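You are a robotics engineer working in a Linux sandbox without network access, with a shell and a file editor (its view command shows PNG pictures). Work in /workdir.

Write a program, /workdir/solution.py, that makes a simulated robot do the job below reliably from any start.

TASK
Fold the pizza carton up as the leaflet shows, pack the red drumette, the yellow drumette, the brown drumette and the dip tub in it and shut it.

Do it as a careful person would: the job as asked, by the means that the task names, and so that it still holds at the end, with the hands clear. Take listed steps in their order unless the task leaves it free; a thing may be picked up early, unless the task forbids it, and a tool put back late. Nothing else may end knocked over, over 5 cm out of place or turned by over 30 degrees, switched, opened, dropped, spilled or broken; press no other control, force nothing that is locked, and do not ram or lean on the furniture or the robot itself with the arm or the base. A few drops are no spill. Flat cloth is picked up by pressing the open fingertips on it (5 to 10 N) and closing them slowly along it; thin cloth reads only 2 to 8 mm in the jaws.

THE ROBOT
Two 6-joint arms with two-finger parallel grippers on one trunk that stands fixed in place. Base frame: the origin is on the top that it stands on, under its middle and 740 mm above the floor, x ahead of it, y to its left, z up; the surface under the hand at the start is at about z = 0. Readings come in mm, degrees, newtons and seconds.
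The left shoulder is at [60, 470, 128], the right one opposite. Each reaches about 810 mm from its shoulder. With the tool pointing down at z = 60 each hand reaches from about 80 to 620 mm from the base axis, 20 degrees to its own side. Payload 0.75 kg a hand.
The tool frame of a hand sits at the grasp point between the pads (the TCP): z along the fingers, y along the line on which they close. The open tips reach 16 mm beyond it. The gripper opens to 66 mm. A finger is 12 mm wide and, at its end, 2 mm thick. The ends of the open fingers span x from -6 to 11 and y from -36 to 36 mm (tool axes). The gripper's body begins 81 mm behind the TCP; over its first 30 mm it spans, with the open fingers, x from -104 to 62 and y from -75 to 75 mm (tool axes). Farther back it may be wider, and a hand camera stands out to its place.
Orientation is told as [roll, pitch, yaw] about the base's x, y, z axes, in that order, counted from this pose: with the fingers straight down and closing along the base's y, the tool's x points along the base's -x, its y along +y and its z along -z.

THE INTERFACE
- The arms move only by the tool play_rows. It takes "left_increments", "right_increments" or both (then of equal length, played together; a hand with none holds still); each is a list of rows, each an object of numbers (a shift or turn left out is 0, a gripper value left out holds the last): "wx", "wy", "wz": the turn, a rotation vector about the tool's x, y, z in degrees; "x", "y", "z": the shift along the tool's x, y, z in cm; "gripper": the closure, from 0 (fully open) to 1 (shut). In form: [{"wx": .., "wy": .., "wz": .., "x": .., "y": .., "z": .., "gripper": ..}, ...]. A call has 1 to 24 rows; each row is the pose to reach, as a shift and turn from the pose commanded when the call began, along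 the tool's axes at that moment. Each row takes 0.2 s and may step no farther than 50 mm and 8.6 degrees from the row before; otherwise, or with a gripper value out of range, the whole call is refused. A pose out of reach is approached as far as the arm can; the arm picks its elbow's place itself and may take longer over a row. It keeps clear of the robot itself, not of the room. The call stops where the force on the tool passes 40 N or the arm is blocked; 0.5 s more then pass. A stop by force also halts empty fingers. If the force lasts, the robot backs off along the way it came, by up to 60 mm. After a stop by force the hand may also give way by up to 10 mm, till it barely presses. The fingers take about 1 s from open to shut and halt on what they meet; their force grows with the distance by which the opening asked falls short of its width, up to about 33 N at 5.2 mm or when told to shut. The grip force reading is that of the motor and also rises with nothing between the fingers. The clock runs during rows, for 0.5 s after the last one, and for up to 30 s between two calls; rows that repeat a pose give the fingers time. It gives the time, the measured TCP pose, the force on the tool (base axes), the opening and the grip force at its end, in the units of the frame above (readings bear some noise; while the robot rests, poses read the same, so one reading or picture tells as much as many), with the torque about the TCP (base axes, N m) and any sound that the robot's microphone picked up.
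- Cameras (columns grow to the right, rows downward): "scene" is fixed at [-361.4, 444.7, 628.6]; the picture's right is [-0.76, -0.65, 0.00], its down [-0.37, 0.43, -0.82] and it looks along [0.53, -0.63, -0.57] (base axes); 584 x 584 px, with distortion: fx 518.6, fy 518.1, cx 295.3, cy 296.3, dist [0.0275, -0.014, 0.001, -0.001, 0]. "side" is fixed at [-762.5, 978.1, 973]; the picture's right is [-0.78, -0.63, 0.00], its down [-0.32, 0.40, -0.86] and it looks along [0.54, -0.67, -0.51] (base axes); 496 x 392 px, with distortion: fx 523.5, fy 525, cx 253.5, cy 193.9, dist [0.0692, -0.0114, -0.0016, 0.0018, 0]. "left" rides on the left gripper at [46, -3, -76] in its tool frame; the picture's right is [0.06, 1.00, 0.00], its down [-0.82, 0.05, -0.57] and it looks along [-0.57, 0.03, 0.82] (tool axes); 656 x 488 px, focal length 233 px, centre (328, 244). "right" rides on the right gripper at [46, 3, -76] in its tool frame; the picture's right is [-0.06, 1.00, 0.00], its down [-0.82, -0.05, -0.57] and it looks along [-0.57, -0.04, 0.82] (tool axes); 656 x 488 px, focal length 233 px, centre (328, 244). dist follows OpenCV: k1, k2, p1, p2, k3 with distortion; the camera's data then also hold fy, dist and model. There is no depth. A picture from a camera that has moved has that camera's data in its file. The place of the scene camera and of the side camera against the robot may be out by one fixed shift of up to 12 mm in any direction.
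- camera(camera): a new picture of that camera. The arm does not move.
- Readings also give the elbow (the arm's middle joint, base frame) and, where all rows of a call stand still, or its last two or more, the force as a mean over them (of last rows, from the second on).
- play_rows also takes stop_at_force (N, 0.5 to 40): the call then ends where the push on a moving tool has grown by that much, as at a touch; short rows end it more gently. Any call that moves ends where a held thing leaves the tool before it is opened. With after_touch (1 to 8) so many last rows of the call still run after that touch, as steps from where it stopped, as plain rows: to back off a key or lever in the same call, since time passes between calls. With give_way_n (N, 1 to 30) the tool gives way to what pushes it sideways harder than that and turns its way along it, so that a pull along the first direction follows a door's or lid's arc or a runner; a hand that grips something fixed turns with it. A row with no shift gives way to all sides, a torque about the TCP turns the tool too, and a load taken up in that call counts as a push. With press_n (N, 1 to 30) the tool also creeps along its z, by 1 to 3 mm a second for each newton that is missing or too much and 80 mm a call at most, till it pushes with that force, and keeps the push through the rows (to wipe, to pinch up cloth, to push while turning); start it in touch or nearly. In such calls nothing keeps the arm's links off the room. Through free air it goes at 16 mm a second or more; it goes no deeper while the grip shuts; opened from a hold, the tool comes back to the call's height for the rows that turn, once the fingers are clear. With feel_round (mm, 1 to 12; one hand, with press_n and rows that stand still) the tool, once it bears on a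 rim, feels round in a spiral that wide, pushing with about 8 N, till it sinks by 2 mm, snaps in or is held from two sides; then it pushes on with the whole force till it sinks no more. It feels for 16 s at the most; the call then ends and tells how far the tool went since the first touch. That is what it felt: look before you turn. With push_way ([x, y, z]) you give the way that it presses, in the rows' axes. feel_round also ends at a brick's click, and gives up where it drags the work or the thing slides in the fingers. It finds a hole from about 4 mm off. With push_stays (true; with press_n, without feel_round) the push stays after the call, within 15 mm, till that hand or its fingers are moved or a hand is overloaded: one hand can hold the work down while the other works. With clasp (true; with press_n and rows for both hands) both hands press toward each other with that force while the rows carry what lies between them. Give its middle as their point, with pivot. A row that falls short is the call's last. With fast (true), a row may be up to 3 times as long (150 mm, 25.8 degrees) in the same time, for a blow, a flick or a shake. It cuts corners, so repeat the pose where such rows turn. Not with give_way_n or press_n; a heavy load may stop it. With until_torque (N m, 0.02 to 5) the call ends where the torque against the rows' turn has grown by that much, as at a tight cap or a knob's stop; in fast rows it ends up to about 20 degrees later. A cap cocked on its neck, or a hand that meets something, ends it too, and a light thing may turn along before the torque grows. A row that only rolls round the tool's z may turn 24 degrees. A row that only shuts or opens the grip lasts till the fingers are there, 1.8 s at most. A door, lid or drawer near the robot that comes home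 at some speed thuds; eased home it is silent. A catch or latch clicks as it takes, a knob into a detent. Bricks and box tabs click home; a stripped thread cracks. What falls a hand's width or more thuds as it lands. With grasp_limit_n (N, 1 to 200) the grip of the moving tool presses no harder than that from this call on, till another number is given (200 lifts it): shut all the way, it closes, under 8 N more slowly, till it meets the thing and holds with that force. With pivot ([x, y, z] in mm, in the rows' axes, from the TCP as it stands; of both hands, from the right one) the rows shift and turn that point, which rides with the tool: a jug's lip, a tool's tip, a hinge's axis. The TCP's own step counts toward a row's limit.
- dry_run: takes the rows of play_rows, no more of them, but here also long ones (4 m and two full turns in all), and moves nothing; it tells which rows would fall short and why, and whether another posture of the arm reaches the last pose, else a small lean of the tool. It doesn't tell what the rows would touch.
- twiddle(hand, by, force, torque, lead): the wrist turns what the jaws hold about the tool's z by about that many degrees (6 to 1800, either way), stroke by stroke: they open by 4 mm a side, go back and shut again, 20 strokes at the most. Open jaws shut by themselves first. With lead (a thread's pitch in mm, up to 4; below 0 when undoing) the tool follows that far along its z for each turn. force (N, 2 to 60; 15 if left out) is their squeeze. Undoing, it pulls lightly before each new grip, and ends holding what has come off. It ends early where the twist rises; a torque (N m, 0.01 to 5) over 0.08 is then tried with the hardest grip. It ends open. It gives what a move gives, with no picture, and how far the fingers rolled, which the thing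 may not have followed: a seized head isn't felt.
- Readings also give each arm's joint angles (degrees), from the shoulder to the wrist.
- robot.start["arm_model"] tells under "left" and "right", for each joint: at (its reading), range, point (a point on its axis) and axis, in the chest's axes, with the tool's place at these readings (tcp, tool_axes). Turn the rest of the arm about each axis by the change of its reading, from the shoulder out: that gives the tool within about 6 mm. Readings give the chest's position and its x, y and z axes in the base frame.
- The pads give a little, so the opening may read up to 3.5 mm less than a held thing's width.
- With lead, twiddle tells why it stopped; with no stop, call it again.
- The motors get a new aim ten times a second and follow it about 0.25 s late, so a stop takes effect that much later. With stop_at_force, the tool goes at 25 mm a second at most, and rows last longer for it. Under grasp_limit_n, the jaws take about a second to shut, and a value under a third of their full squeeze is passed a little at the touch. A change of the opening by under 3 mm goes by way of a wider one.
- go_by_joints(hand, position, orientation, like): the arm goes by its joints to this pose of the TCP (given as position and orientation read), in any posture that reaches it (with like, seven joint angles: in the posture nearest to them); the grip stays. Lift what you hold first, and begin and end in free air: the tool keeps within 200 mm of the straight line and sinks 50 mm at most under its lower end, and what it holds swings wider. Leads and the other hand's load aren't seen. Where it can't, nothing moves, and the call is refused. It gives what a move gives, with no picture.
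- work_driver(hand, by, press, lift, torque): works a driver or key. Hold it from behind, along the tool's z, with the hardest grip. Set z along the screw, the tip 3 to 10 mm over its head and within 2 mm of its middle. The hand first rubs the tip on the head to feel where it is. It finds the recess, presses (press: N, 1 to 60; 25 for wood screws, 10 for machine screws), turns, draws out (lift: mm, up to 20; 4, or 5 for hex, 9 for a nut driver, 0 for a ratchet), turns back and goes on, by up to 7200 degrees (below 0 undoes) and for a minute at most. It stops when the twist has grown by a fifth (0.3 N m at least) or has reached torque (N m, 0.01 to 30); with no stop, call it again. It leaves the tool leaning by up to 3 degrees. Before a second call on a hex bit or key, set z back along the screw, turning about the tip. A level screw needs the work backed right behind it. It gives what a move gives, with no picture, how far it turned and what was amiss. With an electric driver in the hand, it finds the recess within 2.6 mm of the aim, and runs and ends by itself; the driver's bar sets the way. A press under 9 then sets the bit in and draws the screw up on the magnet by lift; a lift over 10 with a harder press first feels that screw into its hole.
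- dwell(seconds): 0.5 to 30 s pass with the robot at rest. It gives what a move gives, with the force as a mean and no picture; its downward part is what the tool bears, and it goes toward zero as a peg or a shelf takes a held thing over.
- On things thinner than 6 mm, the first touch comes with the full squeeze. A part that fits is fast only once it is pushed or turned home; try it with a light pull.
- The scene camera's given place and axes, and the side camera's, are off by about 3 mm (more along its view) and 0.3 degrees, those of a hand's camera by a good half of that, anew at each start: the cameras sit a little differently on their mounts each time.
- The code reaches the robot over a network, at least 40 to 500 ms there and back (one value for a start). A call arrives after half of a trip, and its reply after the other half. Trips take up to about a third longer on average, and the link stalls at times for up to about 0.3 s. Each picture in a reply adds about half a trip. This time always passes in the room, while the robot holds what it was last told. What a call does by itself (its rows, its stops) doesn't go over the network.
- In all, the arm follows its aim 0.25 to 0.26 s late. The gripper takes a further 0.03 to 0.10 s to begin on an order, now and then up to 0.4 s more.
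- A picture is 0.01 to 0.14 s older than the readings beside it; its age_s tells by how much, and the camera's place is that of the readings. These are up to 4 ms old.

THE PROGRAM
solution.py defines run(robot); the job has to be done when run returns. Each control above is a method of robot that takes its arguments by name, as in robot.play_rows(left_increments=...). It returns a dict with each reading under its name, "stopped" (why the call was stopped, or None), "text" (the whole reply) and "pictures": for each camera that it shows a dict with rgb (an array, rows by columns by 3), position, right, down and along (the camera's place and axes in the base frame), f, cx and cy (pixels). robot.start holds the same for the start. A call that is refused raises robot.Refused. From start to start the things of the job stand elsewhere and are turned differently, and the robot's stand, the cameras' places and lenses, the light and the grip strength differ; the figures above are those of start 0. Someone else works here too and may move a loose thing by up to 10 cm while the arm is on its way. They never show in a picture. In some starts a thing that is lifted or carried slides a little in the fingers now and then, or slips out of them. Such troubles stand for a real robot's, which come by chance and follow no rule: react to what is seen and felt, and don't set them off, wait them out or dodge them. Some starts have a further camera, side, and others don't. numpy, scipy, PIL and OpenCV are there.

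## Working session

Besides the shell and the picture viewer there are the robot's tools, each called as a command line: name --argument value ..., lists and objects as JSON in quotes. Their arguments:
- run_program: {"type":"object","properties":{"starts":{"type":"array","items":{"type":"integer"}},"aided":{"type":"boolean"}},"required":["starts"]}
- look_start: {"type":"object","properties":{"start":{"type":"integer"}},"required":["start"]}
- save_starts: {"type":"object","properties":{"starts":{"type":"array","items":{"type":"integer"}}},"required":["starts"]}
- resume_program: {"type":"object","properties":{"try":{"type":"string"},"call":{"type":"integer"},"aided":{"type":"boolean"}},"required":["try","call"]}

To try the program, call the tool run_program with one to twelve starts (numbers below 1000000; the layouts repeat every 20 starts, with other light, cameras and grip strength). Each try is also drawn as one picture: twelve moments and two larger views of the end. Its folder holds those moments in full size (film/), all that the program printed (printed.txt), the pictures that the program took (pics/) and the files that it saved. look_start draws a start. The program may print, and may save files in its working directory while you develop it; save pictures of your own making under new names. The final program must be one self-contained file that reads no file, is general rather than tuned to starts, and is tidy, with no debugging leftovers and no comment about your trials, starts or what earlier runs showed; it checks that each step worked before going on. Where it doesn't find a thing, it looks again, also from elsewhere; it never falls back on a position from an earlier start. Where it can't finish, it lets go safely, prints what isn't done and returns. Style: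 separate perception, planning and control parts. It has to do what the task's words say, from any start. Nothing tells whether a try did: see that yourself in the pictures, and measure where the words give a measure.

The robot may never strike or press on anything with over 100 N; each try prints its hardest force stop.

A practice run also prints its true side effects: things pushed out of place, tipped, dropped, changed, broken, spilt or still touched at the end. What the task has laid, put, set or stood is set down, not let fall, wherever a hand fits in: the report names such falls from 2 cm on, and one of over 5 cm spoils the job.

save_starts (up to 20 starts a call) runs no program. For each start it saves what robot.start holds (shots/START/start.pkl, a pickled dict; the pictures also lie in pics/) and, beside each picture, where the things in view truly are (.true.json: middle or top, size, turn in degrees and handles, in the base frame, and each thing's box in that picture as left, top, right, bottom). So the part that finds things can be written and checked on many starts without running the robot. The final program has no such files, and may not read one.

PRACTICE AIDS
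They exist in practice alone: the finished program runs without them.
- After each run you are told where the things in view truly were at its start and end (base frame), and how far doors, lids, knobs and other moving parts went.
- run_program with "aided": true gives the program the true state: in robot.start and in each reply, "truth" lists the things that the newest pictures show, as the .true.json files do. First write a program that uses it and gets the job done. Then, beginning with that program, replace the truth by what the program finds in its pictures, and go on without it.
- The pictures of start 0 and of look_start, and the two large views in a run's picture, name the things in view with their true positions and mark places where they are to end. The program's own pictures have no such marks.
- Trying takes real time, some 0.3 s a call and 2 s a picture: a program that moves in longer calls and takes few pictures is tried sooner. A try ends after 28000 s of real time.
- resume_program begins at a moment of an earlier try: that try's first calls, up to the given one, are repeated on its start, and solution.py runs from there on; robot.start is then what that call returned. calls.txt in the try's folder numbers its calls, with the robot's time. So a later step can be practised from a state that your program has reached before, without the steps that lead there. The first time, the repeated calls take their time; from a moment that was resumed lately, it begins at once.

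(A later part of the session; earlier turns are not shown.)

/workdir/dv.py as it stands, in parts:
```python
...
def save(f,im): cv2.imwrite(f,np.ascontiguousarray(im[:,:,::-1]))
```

run_program --starts '[220,221,222,223,224,225,226,227,228,229]'

```text
start 220: the program ran to its end; ended at 1171 s after 559 calls; force stops 0; side effects: none; picture: runs/106_start220/film.png
truly, at the start (base frame, mm): pizza carton middle [32.0, -186.0, 2.0], turned 175.0 degrees; red drumette middle [246.0, 200.0, 18.0], turned 30.0 degrees; pizza carton inside top [32.0, -188.0, 3.0], turned 175.0 degrees; yellow drumette middle [281.0, 148.0, 19.0], turned -148.0 degrees; brown drumette middle [315.0, 98.0, 18.0], turned 38.0 degrees; dip tub middle [302.0, -92.0, 17.0], turned 98.0 degrees; leaflet middle [476.0, -276.0, 133.0], turned -93.0 degrees; oblong dish middle [281.0, 149.0, 6.0], turned 34.0 degrees; pizza carton left side middle [147.0, -197.0, 2.0], turned to 0.0 degrees (shut 90.0, open 0.0); pizza carton left front ear middle [157.0, -85.0, 2.0], turned to -0.0 degrees (shut 90.0, open 0.0); pizza carton left back ear middle [136.0, -307.0, 2.0], turned to 0.0 degrees (shut 90.0, open 0.0); pizza carton left lid wing middle [116.0, -414.0, 2.0], turned to 0.0 degrees (shut 90.0, open 0.0); pizza carton inner wall middle [47.0, -22.0, 2.0], turned to -0.0 degrees (shut 90.0, open 0.0); pizza carton wall top middle [45.0, -48.0, 2.0], turned to -0.0 degrees (shut 90.0, open 0.0); pizza carton front wall middle [42.0, -76.0, 2.0], turned to -0.0 degrees (shut 90.0, open 0.0); pizza carton back wall middle [21.0, -296.0, 2.0], turned to -0.0 degrees (shut 90.0, open 0.0)
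truly, at the end (base frame, mm): pizza carton middle [258.0, -94.0, 2.0], turned 179.0 degrees; red drumette middle [307.0, -75.0, 17.0], turned -89.0 degrees; pizza carton inside top [258.0, -96.0, 3.0], turned 179.0 degrees; yellow drumette middle [261.0, -69.0, 18.0], turned 87.0 degrees; brown drumette middle [212.0, -72.0, 17.0], turned -91.0 degrees; dip tub middle [234.0, -143.0, 20.0], turned 158.0 degrees; oblong dish middle [281.0, 149.0, 6.0], turned 34.0 degrees; pizza carton wall top middle [259.0, -11.0, 50.0], turned to 89.4 degrees (shut 90.0, open 0.0); pizza carton right front ear middle [197.0, -10.0, 26.0], turned to 89.6 degrees (shut 90.0, open 0.0); pizza carton front wall middle [259.0, -8.0, 26.0], turned to 89.4 degrees (shut 90.0, open 0.0); pizza carton inner wall middle [259.0, -15.0, 26.0], turned to 89.8 degrees (shut 90.0, open 0.0); pizza carton lid flap middle [259.0, -19.0, 26.0], turned to 86.3 degrees (shut 90.0, open 0.0); pizza carton left front ear middle [322.0, -12.0, 26.0], turned to 89.6 degrees (shut 90.0, open 0.0)
truly, parts that move: pizza carton left side turns from 90 (shut) to 0 (open) degrees: 0 at the start, 0 to 127.9 on the way, 89.4 at the end; pizza carton left front ear turns from 90 (shut) to 0 (open) degrees: -0 at the start, -0 to 117 on the way, 89.6 at the end; pizza carton left back ear turns from 90 (shut) to 0 (open) degrees: 0 at the start, 0 to 89.6 on the way, 89.4 at the end; pizza carton left lid wing turns from 90 (shut) to 0 (open) degrees: 0 at the start, 0 to 172 on the way, 94.7 at the end; pizza carton inner wall turns from 90 (shut) to 0 (open) degrees: -0 at the start, -0 to 108.8 on the way, 89.8 at the end; pizza carton wall top turns from 90 (shut) to 0 (open) degrees: -0 at the start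, -0.1 to 98.6 on the way, 89.4 at the end; pizza carton front wall turns from 90 (shut) to 0 (open) degrees: -0 at the start, -0 to 99.4 on the way, 89.4 at the end; pizza carton back wall turns from 90 (shut) to 0 (open) degrees: -0 at the start, -1.3 to 90 on the way, 87.9 at the end
The carton is folded, packed and shut.

start 221: the program ran to its end; ended at 1046 s after 553 calls; force stops 0; side effects: none; picture: runs/106_start221/film.png
truly, at the start (base frame, mm): pizza carton middle [56.0, -229.0, 2.0], turned -162.0 degrees; red drumette middle [343.0, 180.0, 18.0], turned 24.0 degrees; pizza carton inside top [57.0, -231.0, 3.0], turned -162.0 degrees; yellow drumette middle [372.0, 125.0, 19.0], turned -154.0 degrees; brown drumette middle [401.0, 71.0, 18.0], turned 32.0 degrees; dip tub middle [139.0, 93.0, 17.0], turned -139.0 degrees; oblong dish middle [372.0, 125.0, 6.0], turned 28.0 degrees; leaflet middle [477.0, -301.0, 133.0], turned -79.0 degrees; pizza carton left side middle [166.0, -193.0, 2.0], turned to 0.0 degrees (shut 90.0, open 0.0); pizza carton left back ear middle [200.0, -298.0, 2.0], turned to 0.0 degrees (shut 90.0, open 0.0); pizza carton left front ear middle [131.0, -87.0, 2.0], turned to -0.0 degrees (shut 90.0, open 0.0); pizza carton left lid wing middle [224.0, -405.0, 2.0], turned to 0.0 degrees (shut 90.0, open 0.0); pizza carton back wall middle [90.0, -334.0, 2.0], turned to -0.0 degrees (shut 90.0, open 0.0); pizza carton front wall middle [22.0, -124.0, 2.0], turned to -0.0 degrees (shut 90.0, open 0.0); pizza carton wall top middle [13.0, -98.0, 2.0], turned to -0.0 degrees (shut 90.0, open 0.0); pizza carton lid middle [123.0, -435.0, 2.0], turned to 0.0 degrees (shut 90.0, open 0.0)
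truly, at the end (base frame, mm): pizza carton middle [205.0, -6.0, 2.0], turned -168.0 degrees; red drumette middle [249.0, 24.0, 17.0], turned -78.0 degrees; pizza carton inside top [205.0, -8.0, 3.0], turned -168.0 degrees; yellow drumette middle [199.0, 20.0, 18.0], turned 102.0 degrees; brown drumette middle [154.0, 5.0, 17.0], turned -77.0 degrees; dip tub middle [191.0, -56.0, 20.0], turned 142.0 degrees; pizza carton wall top middle [188.0, 76.0, 50.0], turned to 87.3 degrees (shut 90.0, open 0.0); pizza carton left front ear middle [249.0, 88.0, 26.0], turned to 89.6 degrees (shut 90.0, open 0.0); pizza carton front wall middle [187.0, 79.0, 26.0], turned to 89.4 degrees (shut 90.0, open 0.0); pizza carton inner wall middle [189.0, 72.0, 26.0], turned to 91.9 degrees (shut 90.0, open 0.0); pizza carton lid flap middle [189.0, 69.0, 26.0], turned to 88.9 degrees (shut 90.0, open 0.0); pizza carton right front ear middle [127.0, 63.0, 26.0], turned to 89.6 degrees (shut 90.0, open 0.0); oblong dish middle [372.0, 125.0, 6.0], turned 28.0 degrees; pizza carton lid middle [206.0, -11.0, 48.0], turned to 91.4 degrees (shut 90.0, open 0.0); pizza carton left lid wing middle [289.0, 9.0, 29.0], turned to 94.5 degrees (shut 90.0, open 0.0); pizza carton left side middle [295.0, 12.0, 26.0], turned to 89.3 degrees (shut 90.0, open 0.0)
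truly, parts that move: pizza carton left side turns from 90 (shut) to 0 (open) degrees: 0 at the start, 0 to 132.6 on the way, 89.3 at the end; pizza carton left back ear turns from 90 (shut) to 0 (open) degrees: 0 at the start, -0.6 to 90 on the way, 89.6 at the end; pizza carton left front ear turns from 90 (shut) to 0 (open) degrees: -0 at the start, -0.1 to 119.9 on the way, 89.6 at the end; pizza carton left lid wing turns from 90 (shut) to 0 (open) degrees: 0 at the start, 0 to 172 on the way, 94.5 at the end; pizza carton back wall turns from 90 (shut) to 0 (open) degrees: -0 at the start, -0.3 to 90.5 on the way, 89.9 at the end; pizza carton front wall turns from 90 (shut) to 0 (open) degrees: -0 at the start, -0 to 95.9 on the way, 89.4 at the end; pizza carton wall top turns from 90 (shut) to 0 (open) degrees: -0 at the start, -0 to 98.2 on the way, 87.3 at the end; pizza carton lid turns from 90 (shut) to 0 (open) degrees: 0 at the start, -0.7 to 91.4 on the way, 91.4 at the end
The carton is folded, packed and shut.

start 222: the program ran to its end; ended at 901 s after 551 calls; force stops 0; side effects: none; picture: runs/106_start222/film.png
truly, at the start (base frame, mm): pizza carton middle [94.0, -239.0, 2.0], turned -162.0 degrees; red drumette middle [275.0, 386.0, 18.0], turned -31.0 degrees; pizza carton inside top [95.0, -241.0, 3.0], turned -162.0 degrees; yellow drumette middle [246.0, 331.0, 19.0], turned 151.0 degrees; brown drumette middle [219.0, 276.0, 18.0], turned -23.0 degrees; dip tub middle [238.0, 18.0, 17.0], turned -55.0 degrees; leaflet middle [452.0, -141.0, 133.0], turned -93.0 degrees; oblong dish middle [247.0, 331.0, 6.0], turned -27.0 degrees; pizza carton left front ear middle [171.0, -97.0, 2.0], turned to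 -0.0 degrees (shut 90.0, open 0.0); pizza carton left side middle [205.0, -205.0, 2.0], turned to 0.0 degrees (shut 90.0, open 0.0); pizza carton inner wall middle [45.0, -82.0, 2.0], turned to 0.0 degrees (shut 90.0, open 0.0); pizza carton wall top middle [53.0, -108.0, 2.0], turned to -0.0 degrees (shut 90.0, open 0.0); pizza carton front wall middle [61.0, -134.0, 2.0], turned to -0.0 degrees (shut 90.0, open 0.0); pizza carton left back ear middle [238.0, -310.0, 2.0], turned to 0.0 degrees (shut 90.0, open 0.0); pizza carton right front ear middle [-50.0, -167.0, 2.0], turned to -0.0 degrees (shut 90.0, open 0.0); pizza carton back wall middle [128.0, -345.0, 2.0], turned to -0.0 degrees (shut 90.0, open 0.0)
truly, at the end (base frame, mm): pizza carton middle [223.0, -51.0, 2.0], turned 180.0 degrees; red drumette middle [267.0, -30.0, 17.0], turned -92.0 degrees; pizza carton inside top [223.0, -53.0, 3.0], turned 180.0 degrees; yellow drumette middle [221.0, -28.0, 18.0], turned 91.0 degrees; brown drumette middle [175.0, -26.0, 17.0], turned -90.0 degrees; dip tub middle [262.0, 137.0, 23.0], turned 33.0 degrees; oblong dish middle [247.0, 331.0, 6.0], turned -27.0 degrees; pizza carton lid flap middle [221.0, -325.0, 125.0], turned to 49.5 degrees (shut 90.0, open 0.0); pizza carton wall top middle [224.0, 32.0, 50.0], turned to 88.2 degrees (shut 90.0, open 0.0); pizza carton front wall middle [224.0, 35.0, 26.0], turned to 89.4 degrees (shut 90.0, open 0.0); pizza carton right front ear middle [161.0, 32.0, 26.0], turned to 89.6 degrees (shut 90.0, open 0.0); pizza carton inner wall middle [224.0, 28.0, 26.0], turned to 91.0 degrees (shut 90.0, open 0.0); pizza carton left front ear middle [286.0, 32.0, 26.0], turned to 89.6 degrees (shut 90.0, open 0.0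)
truly, parts that move: pizza carton left front ear turns from 90 (shut) to 0 (open) degrees: -0 at the start, -0.1 to 115.1 on the way, 89.6 at the end; pizza carton left side turns from 90 (shut) to 0 (open) degrees: 0 at the start, 0 to 129.8 on the way, 89.1 at the end; pizza carton inner wall turns from 90 (shut) to 0 (open) degrees: 0 at the start, 0 to 109 on the way, 91 at the end; pizza carton wall top turns from 90 (shut) to 0 (open) degrees: -0 at the start, -0 to 98.6 on the way, 88.2 at the end; pizza carton front wall turns from 90 (shut) to 0 (open) degrees: -0 at the start, -0.8 to 99.1 on the way, 89.4 at the end; pizza carton left back ear turns from 90 (shut) to 0 (open) degrees: 0 at the start, -0.2 to 87.6 on the way, 86.9 at the end; pizza carton right front ear turns from 90 (shut) to 0 (open) degrees: -0 at the start, -0.1 to 121.6 on the way, 89.6 at the end; pizza carton back wall turns from 90 (shut) to 0 (open) degrees: -0 at the start, -0.4 to 63.1 on the way, 30.2 at the end
dip tub: there is no room for it
dip tub: there is no room for it
dip tub: there is no room for it
dip tub: there is no room for it
dip tub: there is no room for it
dip tub: there is no room for it
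dip tub: there is no room for it
Giving up. dip tub: no success in 7 tries
Not done: dip tub, lid.

start 223: the program ran to its end; ended at 1169 s after 593 calls; force stops 0; side effects: none; picture: runs/106_start223/film.png
truly, at the start (base frame, mm): pizza carton middle [135.0, -239.0, 2.0], turned 179.0 degrees; red drumette middle [171.0, 92.0, 18.0], turned 101.0 degrees; pizza carton inside top [135.0, -241.0, 3.0], turned 179.0 degrees; yellow drumette middle [231.0, 108.0, 19.0], turned -77.0 degrees; brown drumette middle [290.0, 124.0, 18.0], turned 109.0 degrees; dip tub middle [333.0, -114.0, 17.0], turned -118.0 degrees; oblong dish middle [231.0, 108.0, 6.0], turned 105.0 degrees; pizza carton left front ear middle [251.0, -128.0, 2.0], turned to -0.0 degrees (shut 90.0, open 0.0); leaflet middle [551.0, -169.0, 133.0], turned -110.0 degrees; pizza carton inner wall middle [136.0, -74.0, 2.0], turned to 0.0 degrees (shut 90.0, open 0.0); pizza carton left back ear middle [249.0, -351.0, 2.0], turned to 0.0 degrees (shut 90.0, open 0.0); pizza carton left lid wing middle [238.0, -460.0, 2.0], turned to 0.0 degrees (shut 90.0, open 0.0); pizza carton wall top middle [136.0, -101.0, 2.0], turned to -0.0 degrees (shut 90.0, open 0.0); pizza carton front wall middle [136.0, -129.0, 2.0], turned to -0.0 degrees (shut 90.0, open 0.0); pizza carton left side middle [251.0, -241.0, 2.0], turned to 0.0 degrees (shut 90.0, open 0.0); pizza carton lid middle [133.0, -456.0, 2.0], turned to 0.0 degrees (shut 90.0, open 0.0)
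truly, at the end (base frame, mm): pizza carton middle [240.0, -83.0, 2.0], turned -174.0 degrees; red drumette middle [287.0, -57.0, 17.0], turned -83.0 degrees; pizza carton inside top [240.0, -85.0, 3.0], turned -174.0 degrees; yellow drumette middle [237.0, -59.0, 18.0], turned 97.0 degrees; brown drumette middle [191.0, -68.0, 17.0], turned -84.0 degrees; dip tub middle [219.0, -132.0, 20.0], turned 128.0 degrees; oblong dish middle [231.0, 108.0, 6.0], turned 105.0 degrees; pizza carton wall top middle [231.0, 0.0, 49.0], turned to 91.2 degrees (shut 90.0, open 0.0); pizza carton front wall middle [230.0, 3.0, 26.0], turned to 89.4 degrees (shut 90.0, open 0.0); pizza carton left front ear middle [293.0, 6.0, 26.0], turned to 89.6 degrees (shut 90.0, open 0.0); pizza carton inner wall middle [231.0, -4.0, 26.0], turned to 87.9 degrees (shut 90.0, open 0.0); pizza carton right front ear middle [169.0, -7.0, 26.0], turned to 89.6 degrees (shut 90.0, open 0.0); pizza carton lid flap middle [232.0, -8.0, 24.0], turned to 87.3 degrees (shut 90.0, open 0.0)
truly, parts that move: pizza carton left front ear turns from 90 (shut) to 0 (open) degrees: -0 at the start, -0.2 to 108.5 on the way, 89.6 at the end; pizza carton inner wall turns from 90 (shut) to 0 (open) degrees: 0 at the start, 0 to 109.4 on the way, 87.9 at the end; pizza carton left back ear turns from 90 (shut) to 0 (open) degrees: 0 at the start, -0.7 to 90 on the way, 89.5 at the end; pizza carton left lid wing turns from 90 (shut) to 0 (open) degrees: 0 at the start, 0 to 172 on the way, 95 at the end; pizza carton wall top turns from 90 (shut) to 0 (open) degrees: -0 at the start, -0 to 98.3 on the way, 91.2 at the end; pizza carton front wall turns from 90 (shut) to 0 (open) degrees: -0 at the start,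 -0 to 96.3 on the way, 89.4 at the end; pizza carton left side turns from 90 (shut) to 0 (open) degrees: 0 at the start, 0 to 132.8 on the way, 89.4 at the end; pizza carton lid turns from 90 (shut) to 0 (open) degrees: 0 at the start, -0.9 to 92.8 on the way, 92.8 at the end
The carton is folded, packed and shut.

start 224: the program ran to its end; ended at 1139 s after 581 calls; force stops 0; side effects: none; picture: runs/106_start224/film.png
truly, at the start (base frame, mm): pizza carton middle [124.0, -210.0, 2.0], turned 151.0 degrees; red drumette middle [113.0, 234.0, 18.0], turned -21.0 degrees; pizza carton inside top [123.0, -212.0, 3.0], turned 151.0 degrees; yellow drumette middle [95.0, 175.0, 19.0], turned 161.0 degrees; brown drumette middle [78.0, 116.0, 18.0], turned -13.0 degrees; dip tub middle [271.0, 67.0, 17.0], turned 92.0 degrees; leaflet middle [491.0, -135.0, 133.0], turned -103.0 degrees; pizza carton left front ear middle [280.0, -168.0, 2.0], turned to -0.0 degrees (shut 90.0, open 0.0); pizza carton wall top middle [191.0, -89.0, 2.0], turned to -0.0 degrees (shut 90.0, open 0.0); pizza carton inner wall middle [204.0, -66.0, 2.0], turned to 0.0 degrees (shut 90.0, open 0.0); pizza carton left side middle [226.0, -266.0, 2.0], turned to 0.0 degrees (shut 90.0, open 0.0); pizza carton front wall middle [178.0, -113.0, 2.0], turned to -0.0 degrees (shut 90.0, open 0.0); oblong dish middle [95.0, 175.0, 6.0], turned -17.0 degrees; pizza carton left back ear middle [172.0, -363.0, 2.0], turned to 0.0 degrees (shut 90.0, open 0.0); pizza carton right front ear middle [77.0, -56.0, 2.0], turned to -0.0 degrees (shut 90.0, open 0.0); pizza carton back wall middle [71.0, -307.0, 2.0], turned to -0.0 degrees (shut 90.0, open 0.0)
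truly, at the end (base frame, mm): pizza carton middle [222.0, -46.0, 2.0], turned -177.0 degrees; red drumette middle [270.0, -24.0, 17.0], turned -85.0 degrees; pizza carton inside top [223.0, -48.0, 3.0], turned -177.0 degrees; yellow drumette middle [223.0, -21.0, 18.0], turned 93.0 degrees; brown drumette middle [176.0, -28.0, 17.0], turned -85.0 degrees; dip tub middle [200.0, -97.0, 20.0], turned 4.0 degrees; oblong dish middle [95.0, 175.0, 6.0], turned -17.0 degrees; pizza carton wall top middle [218.0, 37.0, 50.0], turned to 90.1 degrees (shut 90.0, open 0.0); pizza carton front wall middle [218.0, 40.0, 26.0], turned to 89.4 degrees (shut 90.0, open 0.0); pizza carton inner wall middle [218.0, 33.0, 26.0], turned to 89.0 degrees (shut 90.0, open 0.0); pizza carton left front ear middle [281.0, 40.0, 26.0], turned to 89.6 degrees (shut 90.0, open 0.0); pizza carton lid flap middle [219.0, 29.0, 27.0], turned to 87.7 degrees (shut 90.0, open 0.0); pizza carton right front ear middle [156.0, 34.0, 26.0], turned to 89.6 degrees (shut 90.0, open 0.0); pizza carton lid middle [223.0, -52.0, 48.0], turned to 92.2 degrees (shut 90.0, open 0.0)
truly, parts that move: pizza carton left front ear turns from 90 (shut) to 0 (open) degrees: -0 at the start, -0.1 to 119.2 on the way, 89.6 at the end; pizza carton wall top turns from 90 (shut) to 0 (open) degrees: -0 at the start, -0 to 98.3 on the way, 90.1 at the end; pizza carton inner wall turns from 90 (shut) to 0 (open) degrees: 0 at the start, 0 to 110.2 on the way, 89 at the end; pizza carton left side turns from 90 (shut) to 0 (open) degrees: 0 at the start, 0 to 130.1 on the way, 89.3 at the end; pizza carton front wall turns from 90 (shut) to 0 (open) degrees: -0 at the start, -0 to 98.5 on the way, 89.4 at the end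; pizza carton left back ear turns from 90 (shut) to 0 (open) degrees: 0 at the start, -0.7 to 89.5 on the way, 89.5 at the end; pizza carton right front ear turns from 90 (shut) to 0 (open) degrees: -0 at the start, -0.1 to 118.3 on the way, 89.6 at the end; pizza carton back wall turns from 90 (shut) to 0 (open) degrees: -0 at the start, -1.2 to 89.1 on the way, 88.7 at the end
The carton is folded, packed and shut.

start 225: the program ran to its end; ended at 1202 s after 636 calls; force stops 2, the hardest at 40 N; side effects: none; picture: runs/106_start225/film.png
truly, at the start (base frame, mm): pizza carton middle [79.0, -215.0, 2.0], turned 145.0 degrees; red drumette middle [259.0, 73.0, 18.0], turned 126.0 degrees; pizza carton inside top [78.0, -217.0, 3.0], turned 145.0 degrees; yellow drumette middle [307.0, 113.0, 19.0], turned -52.0 degrees; brown drumette middle [353.0, 152.0, 18.0], turned 134.0 degrees; dip tub middle [315.0, -160.0, 17.0], turned -85.0 degrees; oblong dish middle [306.0, 113.0, 6.0], turned 130.0 degrees; pizza carton inner wall middle [174.0, -80.0, 2.0], turned to -0.0 degrees (shut 90.0, open 0.0); leaflet middle [494.0, -266.0, 133.0], turned -92.0 degrees; pizza carton left front ear middle [238.0, -190.0, 2.0], turned to -0.0 degrees (shut 90.0, open 0.0); pizza carton wall top middle [158.0, -102.0, 2.0], turned to -0.0 degrees (shut 90.0, open 0.0); pizza carton left side middle [173.0, -282.0, 2.0], turned to 0.0 degrees (shut 90.0, open 0.0); pizza carton front wall middle [143.0, -125.0, 2.0], turned to -0.0 degrees (shut 90.0, open 0.0); pizza carton right front ear middle [49.0, -57.0, 2.0], turned to -0.0 degrees (shut 90.0, open 0.0); pizza carton left back ear middle [110.0, -372.0, 2.0], turned to 0.0 degrees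 (shut 90.0, open 0.0); pizza carton back wall middle [15.0, -306.0, 2.0], turned to -0.0 degrees (shut 90.0, open 0.0)
truly, at the end (base frame, mm): pizza carton middle [270.0, -109.0, 2.0], turned 178.0 degrees; red drumette middle [320.0, -92.0, 17.0], turned -90.0 degrees; pizza carton inside top [270.0, -110.0, 3.0], turned 178.0 degrees; yellow drumette middle [273.0, -86.0, 18.0], turned 89.0 degrees; dip tub middle [245.0, -156.0, 20.0], turned 123.0 degrees; oblong dish middle [306.0, 113.0, 6.0], turned 130.0 degrees; pizza carton wall top middle [273.0, -25.0, 50.0], turned to 88.2 degrees (shut 90.0, open 0.0); pizza carton right front ear middle [210.0, -23.0, 26.0], turned to 89.6 degrees (shut 90.0, open 0.0); pizza carton front wall middle [273.0, -22.0, 26.0], turned to 89.4 degrees (shut 90.0, open 0.0); pizza carton inner wall middle [273.0, -29.0, 26.0], turned to 91.0 degrees (shut 90.0, open 0.0); pizza carton lid flap middle [273.0, -32.0, 26.0], turned to 89.1 degrees (shut 90.0, open 0.0)
truly, parts that move: pizza carton inner wall turns from 90 (shut) to 0 (open) degrees: -0 at the start, -0 to 108.9 on the way, 91 at the end; pizza carton left front ear turns from 90 (shut) to 0 (open) degrees: -0 at the start, -0 to 115.5 on the way, 89.6 at the end; pizza carton wall top turns from 90 (shut) to 0 (open) degrees: -0 at the start, -0 to 94.7 on the way, 88.2 at the end; pizza carton left side turns from 90 (shut) to 0 (open) degrees: 0 at the start, 0 to 124.6 on the way, 89.3 at the end; pizza carton front wall turns from 90 (shut) to 0 (open) degrees: -0 at the start, -0.1 to 99.8 on the way, 89.4 at the end; pizza carton right front ear turns from 90 (shut) to 0 (open) degrees: -0 at the start, -0 to 117.8 on the way, 89.6 at the end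; pizza carton left back ear turns from 90 (shut) to 0 (open) degrees: 0 at the start, 0 to 90 on the way, 89.7 at the end; pizza carton back wall turns from 90 (shut) to 0 (open) degrees: -0 at the start, -1.1 to 90.5 on the way, 90.2 at the end
left side: stopped in row 4 (right hand): the force on the tool passed its limit at 40 N (the readings are from after the stop); the commanded pose is now the measured one
inner wall: stopped in row 21 (left hand): the force on the tool passed its limit at 40 N (the readings are from after the stop); the commanded pose is now the measured one
The carton is folded, packed and shut.

start 226: the program ran to its end; ended at 1470 s after 725 calls; force stops 0; side effects: none; picture: runs/106_start226/film.png
truly, at the start (base frame, mm): pizza carton middle [9.0, -194.0, 2.0], turned 164.0 degrees; red drumette middle [102.0, 170.0, 18.0], turned 95.0 degrees; pizza carton inside top [8.0, -195.0, 3.0], turned 164.0 degrees; yellow drumette middle [164.0, 179.0, 19.0], turned -83.0 degrees; brown drumette middle [224.0, 189.0, 18.0], turned 103.0 degrees; dip tub middle [301.0, 50.0, 17.0], turned 42.0 degrees; pizza carton left front ear middle [150.0, -117.0, 2.0], turned to -0.0 degrees (shut 90.0, open 0.0); leaflet middle [371.0, -299.0, 133.0], turned -77.0 degrees; pizza carton left side middle [120.0, -225.0, 2.0], turned to 0.0 degrees (shut 90.0, open 0.0); pizza carton inner wall middle [53.0, -35.0, 2.0], turned to -0.0 degrees (shut 90.0, open 0.0); pizza carton wall top middle [46.0, -61.0, 2.0], turned to -0.0 degrees (shut 90.0, open 0.0); pizza carton front wall middle [39.0, -87.0, 2.0], turned to -0.0 degrees (shut 90.0, open 0.0); oblong dish middle [163.0, 179.0, 6.0], turned 99.0 degrees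; pizza carton left back ear middle [90.0, -331.0, 2.0], turned to 0.0 degrees (shut 90.0, open 0.0); pizza carton right front ear middle [-72.0, -54.0, 2.0], turned to -0.0 degrees (shut 90.0, open 0.0); pizza carton back wall middle [-22.0, -300.0, 2.0], turned to -0.0 degrees (shut 90.0, open 0.0)
truly, at the end (base frame, mm): pizza carton middle [202.0, -4.0, 2.0], turned -70.0 degrees; red drumette middle [164.0, 31.0, 17.0], turned 19.0 degrees; pizza carton inside top [203.0, -3.0, 3.0], turned -70.0 degrees; yellow drumette middle [177.0, -12.0, 18.0], turned -160.0 degrees; brown drumette middle [197.0, -56.0, 17.0], turned 20.0 degrees; dip tub middle [253.0, -12.0, 20.0], turned 152.0 degrees; oblong dish middle [170.0, 185.0, 6.0], turned 101.0 degrees; pizza carton left back ear middle [258.0, 85.0, 26.0], turned to 89.5 degrees (shut 90.0, open 0.0); pizza carton left lid wing middle [177.0, 78.0, 30.0], turned to 95.1 degrees (shut 90.0, open 0.0); pizza carton left side middle [171.0, 82.0, 26.0], turned to 89.3 degrees (shut 90.0, open 0.0); pizza carton back wall middle [284.0, 26.0, 26.0], turned to 87.5 degrees (shut 90.0, open 0.0); pizza carton lid middle [208.0, -2.0, 48.0], turned to 93.4 degrees (shut 90.0, open 0.0); pizza carton left front ear middle [102.0, 27.0, 26.0], turned to 89.6 degrees (shut 90.0, open 0.0); leaflet middle [371.0, -299.0, 133.0], turned -77.0 degrees; pizza carton wall top middle [123.0, -32.0, 50.0], turned to 85.2 degrees (shut 90.0, open 0.0); pizza carton lid flap middle [131.0, -29.0, 27.0], turned to 86.3 degrees (shut 90.0, open 0.0)
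truly, parts that move: pizza carton left front ear turns from 90 (shut) to 0 (open) degrees: -0 at the start, -0.2 to 113.2 on the way, 89.6 at the end; pizza carton left side turns from 90 (shut) to 0 (open) degrees: 0 at the start, 0 to 131.4 on the way, 89.3 at the end; pizza carton inner wall turns from 90 (shut) to 0 (open) degrees: -0 at the start, -0 to 110.4 on the way, 93.9 at the end; pizza carton wall top turns from 90 (shut) to 0 (open) degrees: -0 at the start, -0.1 to 98.5 on the way, 85.2 at the end; pizza carton front wall turns from 90 (shut) to 0 (open) degrees: -0 at the start, -0.2 to 99.5 on the way, 89.4 at the end; pizza carton left back ear turns from 90 (shut) to 0 (open) degrees: 0 at the start, 0 to 89.9 on the way, 89.5 at the end; pizza carton right front ear turns from 90 (shut) to 0 (open) degrees: -0 at the start, -0.3 to 131 on the way, 89.6 at the end; pizza carton back wall turns from 90 (shut) to 0 (open) degrees: -0 at the start, -0.8 to 90.4 on the way, 87.5 at the end
The carton is folded, packed and shut.

start 227: the program ran to its end; ended at 1010 s after 564 calls; force stops 0; side effects: none; picture: runs/106_start227/film.png
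truly, at the start (base frame, mm): pizza carton middle [30.0, -199.0, 2.0], turned 176.0 degrees; red drumette middle [225.0, 168.0, 18.0], turned 72.0 degrees; pizza carton inside top [30.0, -201.0, 3.0], turned 176.0 degrees; yellow drumette middle [285.0, 151.0, 19.0], turned -106.0 degrees; brown drumette middle [344.0, 137.0, 18.0], turned 80.0 degrees; dip tub middle [280.0, -161.0, 17.0], turned -22.0 degrees; oblong dish middle [284.0, 152.0, 6.0], turned 76.0 degrees; leaflet middle [515.0, -167.0, 133.0], turned -92.0 degrees; pizza carton left front ear middle [153.0, -95.0, 2.0], turned to -0.0 degrees (shut 90.0, open 0.0); pizza carton left side middle [145.0, -207.0, 2.0], turned to 0.0 degrees (shut 90.0, open 0.0); pizza carton left back ear middle [137.0, -317.0, 2.0], turned to 0.0 degrees (shut 90.0, open 0.0); pizza carton inner wall middle [42.0, -34.0, 2.0], turned to -0.0 degrees (shut 90.0, open 0.0); pizza carton wall top middle [40.0, -61.0, 2.0], turned to -0.0 degrees (shut 90.0, open 0.0); pizza carton front wall middle [38.0, -88.0, 2.0], turned to -0.0 degrees (shut 90.0, open 0.0); pizza carton left lid wing middle [120.0, -425.0, 2.0], turned to 0.0 degrees (shut 90.0, open 0.0); pizza carton back wall middle [22.0, -309.0, 2.0], turned to -0.0 degrees (shut 90.0, open 0.0)
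truly, at the end (base frame, mm): pizza carton middle [255.0, -44.0, 2.0], turned -176.0 degrees; red drumette middle [302.0, -17.0, 17.0], turned -85.0 degrees; pizza carton inside top [255.0, -46.0, 3.0], turned -176.0 degrees; yellow drumette middle [254.0, -15.0, 18.0], turned 92.0 degrees; brown drumette middle [208.0, -24.0, 17.0], turned -84.0 degrees; dip tub middle [236.0, -91.0, 20.0], turned -17.0 degrees; oblong dish middle [284.0, 152.0, 6.0], turned 76.0 degrees; pizza carton wall top middle [248.0, 39.0, 50.0], turned to 89.2 degrees (shut 90.0, open 0.0); pizza carton front wall middle [248.0, 42.0, 26.0], turned to 89.4 degrees (shut 90.0, open 0.0); pizza carton right front ear middle [186.0, 34.0, 26.0], turned to 89.6 degrees (shut 90.0, open 0.0); pizza carton inner wall middle [249.0, 35.0, 26.0], turned to 90.0 degrees (shut 90.0, open 0.0); pizza carton lid flap middle [249.0, 31.0, 24.0], turned to 87.8 degrees (shut 90.0, open 0.0); pizza carton left front ear middle [311.0, 43.0, 26.0], turned to 89.6 degrees (shut 90.0, open 0.0); pizza carton lid middle [255.0, -50.0, 47.0], turned to 92.4 degrees (shut 90.0, open 0.0)
truly, parts that move: pizza carton left front ear turns from 90 (shut) to 0 (open) degrees: -0 at the start, -0.2 to 126.1 on the way, 89.6 at the end; pizza carton left side turns from 90 (shut) to 0 (open) degrees: 0 at the start, 0 to 132.5 on the way, 89.4 at the end; pizza carton left back ear turns from 90 (shut) to 0 (open) degrees: 0 at the start, -0.7 to 90 on the way, 89.6 at the end; pizza carton inner wall turns from 90 (shut) to 0 (open) degrees: -0 at the start, -0 to 111.3 on the way, 90 at the end; pizza carton wall top turns from 90 (shut) to 0 (open) degrees: -0 at the start, -0 to 98.4 on the way, 89.2 at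 the end; pizza carton front wall turns from 90 (shut) to 0 (open) degrees: -0 at the start, -0 to 98.8 on the way, 89.4 at the end; pizza carton left lid wing turns from 90 (shut) to 0 (open) degrees: 0 at the start, 0 to 172 on the way, 93.6 at the end; pizza carton back wall turns from 90 (shut) to 0 (open) degrees: -0 at the start, -0.4 to 90.5 on the way, 89.7 at the end
The carton is folded, packed and shut.

start 228: the program ran to its end; ended at 1337 s after 788 calls; force stops 0; side effects: none; picture: runs/106_start228/film.png
truly, at the start (base frame, mm): pizza carton middle [41.0, -270.0, 2.0], turned 177.0 degrees; red drumette middle [153.0, 149.0, 18.0], turned 3.0 degrees; pizza carton inside top [41.0, -272.0, 3.0], turned 177.0 degrees; yellow drumette middle [160.0, 86.0, 19.0], turned -175.0 degrees; brown drumette middle [168.0, 26.0, 18.0], turned 11.0 degrees; dip tub middle [332.0, 21.0, 17.0], turned -18.0 degrees; leaflet middle [423.0, -346.0, 133.0], turned -91.0 degrees; oblong dish middle [160.0, 87.0, 6.0], turned 7.0 degrees; pizza carton left front ear middle [162.0, -164.0, 2.0], turned to -0.0 degrees (shut 90.0, open 0.0); pizza carton left back ear middle [150.0, -386.0, 2.0], turned to 0.0 degrees (shut 90.0, open 0.0); pizza carton left side middle [156.0, -276.0, 2.0], turned to 0.0 degrees (shut 90.0, open 0.0); pizza carton left lid wing middle [134.0, -495.0, 2.0], turned to 0.0 degrees (shut 90.0, open 0.0); pizza carton inner wall middle [50.0, -105.0, 2.0], turned to 0.0 degrees (shut 90.0, open 0.0); pizza carton wall top middle [48.0, -132.0, 2.0], turned to -0.0 degrees (shut 90.0, open 0.0); pizza carton front wall middle [47.0, -159.0, 2.0], turned to -0.0 degrees (shut 90.0, open 0.0); pizza carton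 back wall middle [35.0, -381.0, 2.0], turned to -0.0 degrees (shut 90.0, open 0.0)
truly, at the end (base frame, mm): pizza carton middle [391.0, 108.0, 2.0], turned 12.0 degrees; red drumette middle [349.0, 79.0, 17.0], turned 101.0 degrees; pizza carton inside top [391.0, 110.0, 3.0], turned 12.0 degrees; yellow drumette middle [398.0, 84.0, 18.0], turned -78.0 degrees; brown drumette middle [445.0, 94.0, 17.0], turned 95.0 degrees; dip tub middle [418.0, 160.0, 20.0], turned 86.0 degrees; pizza carton left back ear middle [311.0, 176.0, 26.0], turned to 89.8 degrees (shut 90.0, open 0.0); pizza carton back wall middle [373.0, 194.0, 26.0], turned to 87.9 degrees (shut 90.0, open 0.0); pizza carton left lid wing middle [307.0, 94.0, 29.0], turned to 93.9 degrees (shut 90.0, open 0.0); pizza carton left side middle [302.0, 89.0, 26.0], turned to 89.3 degrees (shut 90.0, open 0.0); pizza carton right back ear middle [438.0, 203.0, 26.0], turned to 89.8 degrees (shut 90.0, open 0.0); pizza carton lid middle [390.0, 115.0, 48.0], turned to 93.1 degrees (shut 90.0, open 0.0); oblong dish middle [167.0, 90.0, 6.0], turned 18.0 degrees; pizza carton right lid wing middle [474.0, 129.0, 29.0], turned to 94.7 degrees (shut 90.0, open 0.0); leaflet middle [423.0, -346.0, 133.0], turned -91.0 degrees; pizza carton right side middle [481.0, 127.0, 26.0], turned to 89.3 degrees (shut 90.0, open 0.0)
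truly, parts that move: pizza carton left front ear turns from 90 (shut) to 0 (open) degrees: -0 at the start, -0.3 to 112.1 on the way, 89.6 at the end; pizza carton left back ear turns from 90 (shut) to 0 (open) degrees: 0 at the start, -0.5 to 91 on the way, 89.8 at the end; pizza carton left side turns from 90 (shut) to 0 (open) degrees: 0 at the start, 0 to 133.5 on the way, 89.3 at the end; pizza carton left lid wing turns from 90 (shut) to 0 (open) degrees: 0 at the start, 0 to 172 on the way, 93.9 at the end; pizza carton inner wall turns from 90 (shut) to 0 (open) degrees: 0 at the start, 0 to 108.8 on the way, 91.6 at the end; pizza carton wall top turns from 90 (shut) to 0 (open) degrees: -0 at the start, -0.1 to 98.7 on the way, 87.5 at the end; pizza carton front wall turns from 90 (shut) to 0 (open) degrees: -0 at the start, -0 to 97.9 on the way, 89.4 at the end; pizza carton back wall turns from 90 (shut) to 0 (open) degrees: -0 at the start, -0.7 to 88.8 on the way, 87.9 at the end
brown drumette: stopped in row 6 (left hand): the held thing left the tool; the commanded pose is now the measured one
The carton is folded, packed and shut.

start 229: the program ran to its end; ended at 1407 s after 480 calls; force stops 5, the hardest at 47 N; side effects: none; picture: runs/106_start229/film.png
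truly, at the start (base frame, mm): pizza carton middle [29.0, -210.0, 2.0], turned 177.0 degrees; red drumette middle [466.0, -69.0, 18.0], turned -90.0 degrees; pizza carton inside top [29.0, -212.0, 3.0], turned 177.0 degrees; yellow drumette middle [404.0, -72.0, 19.0], turned 92.0 degrees; brown drumette middle [343.0, -77.0, 18.0], turned -82.0 degrees; dip tub middle [224.0, 33.0, 17.0], turned -101.0 degrees; leaflet middle [424.0, -451.0, 133.0], turned -100.0 degrees; pizza carton left back ear middle [138.0, -327.0, 2.0], turned to 0.0 degrees (shut 90.0, open 0.0); pizza carton left lid wing middle [121.0, -435.0, 2.0], turned to 0.0 degrees (shut 90.0, open 0.0); pizza carton left side middle [145.0, -217.0, 2.0], turned to 0.0 degrees (shut 90.0, open 0.0); oblong dish middle [405.0, -73.0, 6.0], turned -86.0 degrees
truly, at the end (base frame, mm): pizza carton middle [220.0, 112.0, 2.0], turned 40.0 degrees; red drumette middle [466.0, -69.0, 18.0], turned -90.0 degrees; pizza carton inside top [219.0, 113.0, 3.0], turned 40.0 degrees; yellow drumette middle [404.0, -72.0, 19.0], turned 92.0 degrees; brown drumette middle [343.0, -77.0, 18.0], turned -82.0 degrees; dip tub middle [553.0, 101.0, 17.0], turned -132.0 degrees; pizza carton right back ear middle [227.0, 261.0, 24.0], turned to -0.5 degrees (shut 90.0, open 0.0); pizza carton right lid wing middle [162.0, 348.0, 2.0], turned to 1.4 degrees (shut 90.0, open 0.0); pizza carton lid middle [83.0, 279.0, 2.0], turned to 0.0 degrees (shut 90.0, open 0.0); pizza carton right side middle [297.0, 175.0, 24.0], turned to 69.9 degrees (shut 90.0, open 0.0); pizza carton back wall middle [150.0, 197.0, 2.0], turned to -0.0 degrees (shut 90.0, open 0.0); pizza carton lid flap middle [19.0, 357.0, 2.0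], turned to 0.1 degrees (shut 90.0, open 0.0); pizza carton left back ear middle [74.0, 134.0, 24.0], turned to -0.0 degrees (shut 90.0, open 0.0); leaflet middle [424.0, -451.0, 133.0], turned -100.0 degrees; pizza carton left lid wing middle [-1.0, 214.0, 2.0], turned to 1.1 degrees (shut 90.0, open 0.0); pizza carton right front ear middle [333.0, 90.0, 34.0], turned to 79.1 degrees (shut 90.0, open 0.0)
truly, parts that move: pizza carton left back ear turns from 90 (shut) to 0 (open) degrees: 0 at the start, 0 to 0.1 on the way, -0 at the end; pizza carton left lid wing turns from 90 (shut) to 0 (open) degrees: 0 at the start, 0 to 1.5 on the way, 1.1 at the end; pizza carton left side turns from 90 (shut) to 0 (open) degrees: 0 at the start, 0 to 132.4 on the way, 71.3 at the end; pizza carton back wall turns from 90 (shut) to 0 (open) degrees: -0 at the start, -2.1 to 2.4 on the way, -0 at the end; pizza carton right side turns from 90 (shut) to 0 (open) degrees: -0 at the start, -0 to 130.3 on the way, 69.9 at the end; pizza carton right back ear turns from 90 (shut) to 0 (open) degrees: 0 at the start, -0.8 to 0.3 on the way, -0.5 at the end; pizza carton front wall turns from 90 (shut) to 0 (open) degrees: -0 at the start, -0 to 98.7 on the way, 50 at the end; pizza carton wall top turns from 90 (shut) to 0 (open) degrees: -0 at the start, -0 to 71 on the way, 31.6 at the end
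left side: stopped in row 3 (right hand): the force on the tool passed its limit at 40 N (the readings are from after the stop); the commanded pose is now the measured one
right side: stopped in row 3 (left hand): the force on the tool passed its limit at 40 N (the readings are from after the stop); the commanded pose is now the measured one
inner wall: stopped in row 2 (left hand): the force on the tool passed its limit at 47 N (the readings are from after the stop); the commanded pose is now the measured one
inner wall: the carton isn't seen
inner wall: stopped in row 21 (left hand): the force on the tool passed its limit at 45 N (the readings are from after the stop); the commanded pose is now the measured one
inner wall: stopped in row 2 (right hand): the force on the tool passed its limit at 44 N (the readings are from after the stop); the commanded pose is now the measured one
Giving up. inner wall: no success in 6 tries
Not done: inner wall, tabs, right back ear, left back ear, right wing, left wing, flap, back wall, red drumette, yellow drumette, brown drumette, dip tub, lid.
```

```bash
cd /workdir; ls runs/106_start229/pics/*.png | awk -F/ '{print $NF}' | sed 's/.png//' | awk -F_ '$1>120' | tr '\n' ' '; echo; grep go_by runs/106_start229/calls.txt | awk '{printf "%s ",$1}'; echo;  ls runs/106_start222/pics/*scene.png | awk -F/ '{print $NF}' | sed 's/_scene.png//' | tr '\n' ' '; python3 - <<'E'
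from PIL import Image, ImageDraw
import glob
def sheet(fs,out,box,cols):
    w,h=box[2]-box[0],box[3]-box[1]; W=Image.new('RGB',(w*cols,h*((len(fs)+cols-1)//cols)))
    for k,f in enumerate(fs):
        im=Image.open(f).convert('RGB').crop(box); ImageDraw.Draw(im).text((3,3),f.split('/')[-1][:3],fill=(255,0,0)); W.paste(im,(w*(k%cols),h*(k//cols)))
    W.save(out)
fs=sorted(glob.glob('runs/106_start222/pics/*scene.png')); sheet(fs[::2][:30],'tmp/a.png',(0,170,400,450),5)
fs=[f for f in sorted(glob.glob('runs/106_start229/pics/*scene.png')) if int(f.split('/')[-1][:3])>150]; sheet(fs[:30],'tmp/b.png',(0,170,400,450),5)
E
```

```text
128_right 129_scene 131_right 137_right 138_scene 141_left 153_left 154_scene 158_left 171_left 173_scene 175_left 185_left 186_scene 188_left 196_left 197_scene 201_right 206_left 207_scene 211_left 212_scene 216_left 221_left 222_scene 224_left 228_left 229_scene 231_left 235_left 236_scene 238_left 244_right 245_scene 249_right 250_scene 253_right 257_left 258_scene 266_left 267_scene 271_right 276_left 277_scene 298_left 299_scene 305_left 306_scene 311_right 312_scene 314_right 319_left 320_scene 329_left 330_right 331_scene 337_left 341_right 346_left 350_left 351_scene 355_right 359_left 360_scene 380_left 381_scene 384_left 385_right 386_scene 390_left 391_scene 393_left 397_right 401_left 405_left 406_scene 410_right 414_left 415_scene 423_left 424_right 425_scene 431_left 432_scene 436_right 440_left 444_left 445_scene 447_left 452_right 453_scene 465_left 466_right 467_scene 472_left 473_scene 476_right 477_scene 482_left 487_right 488_scene 507_right 508_scene 513_left 516_right 517_scene 
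1 3 73 128 210 248 267 296 297 389 390 429 442 453 473 
000 024 041 057 071 083 091 109 122 135 147 156 163 168 178 183 192 202 211 219 226 233 242 261 272 279 287 292 300 305 320 334 348 359 372 380 395 407 421 434 447 455 468 480 492 502 510 525 567 569 571 573 575 577 579 
```

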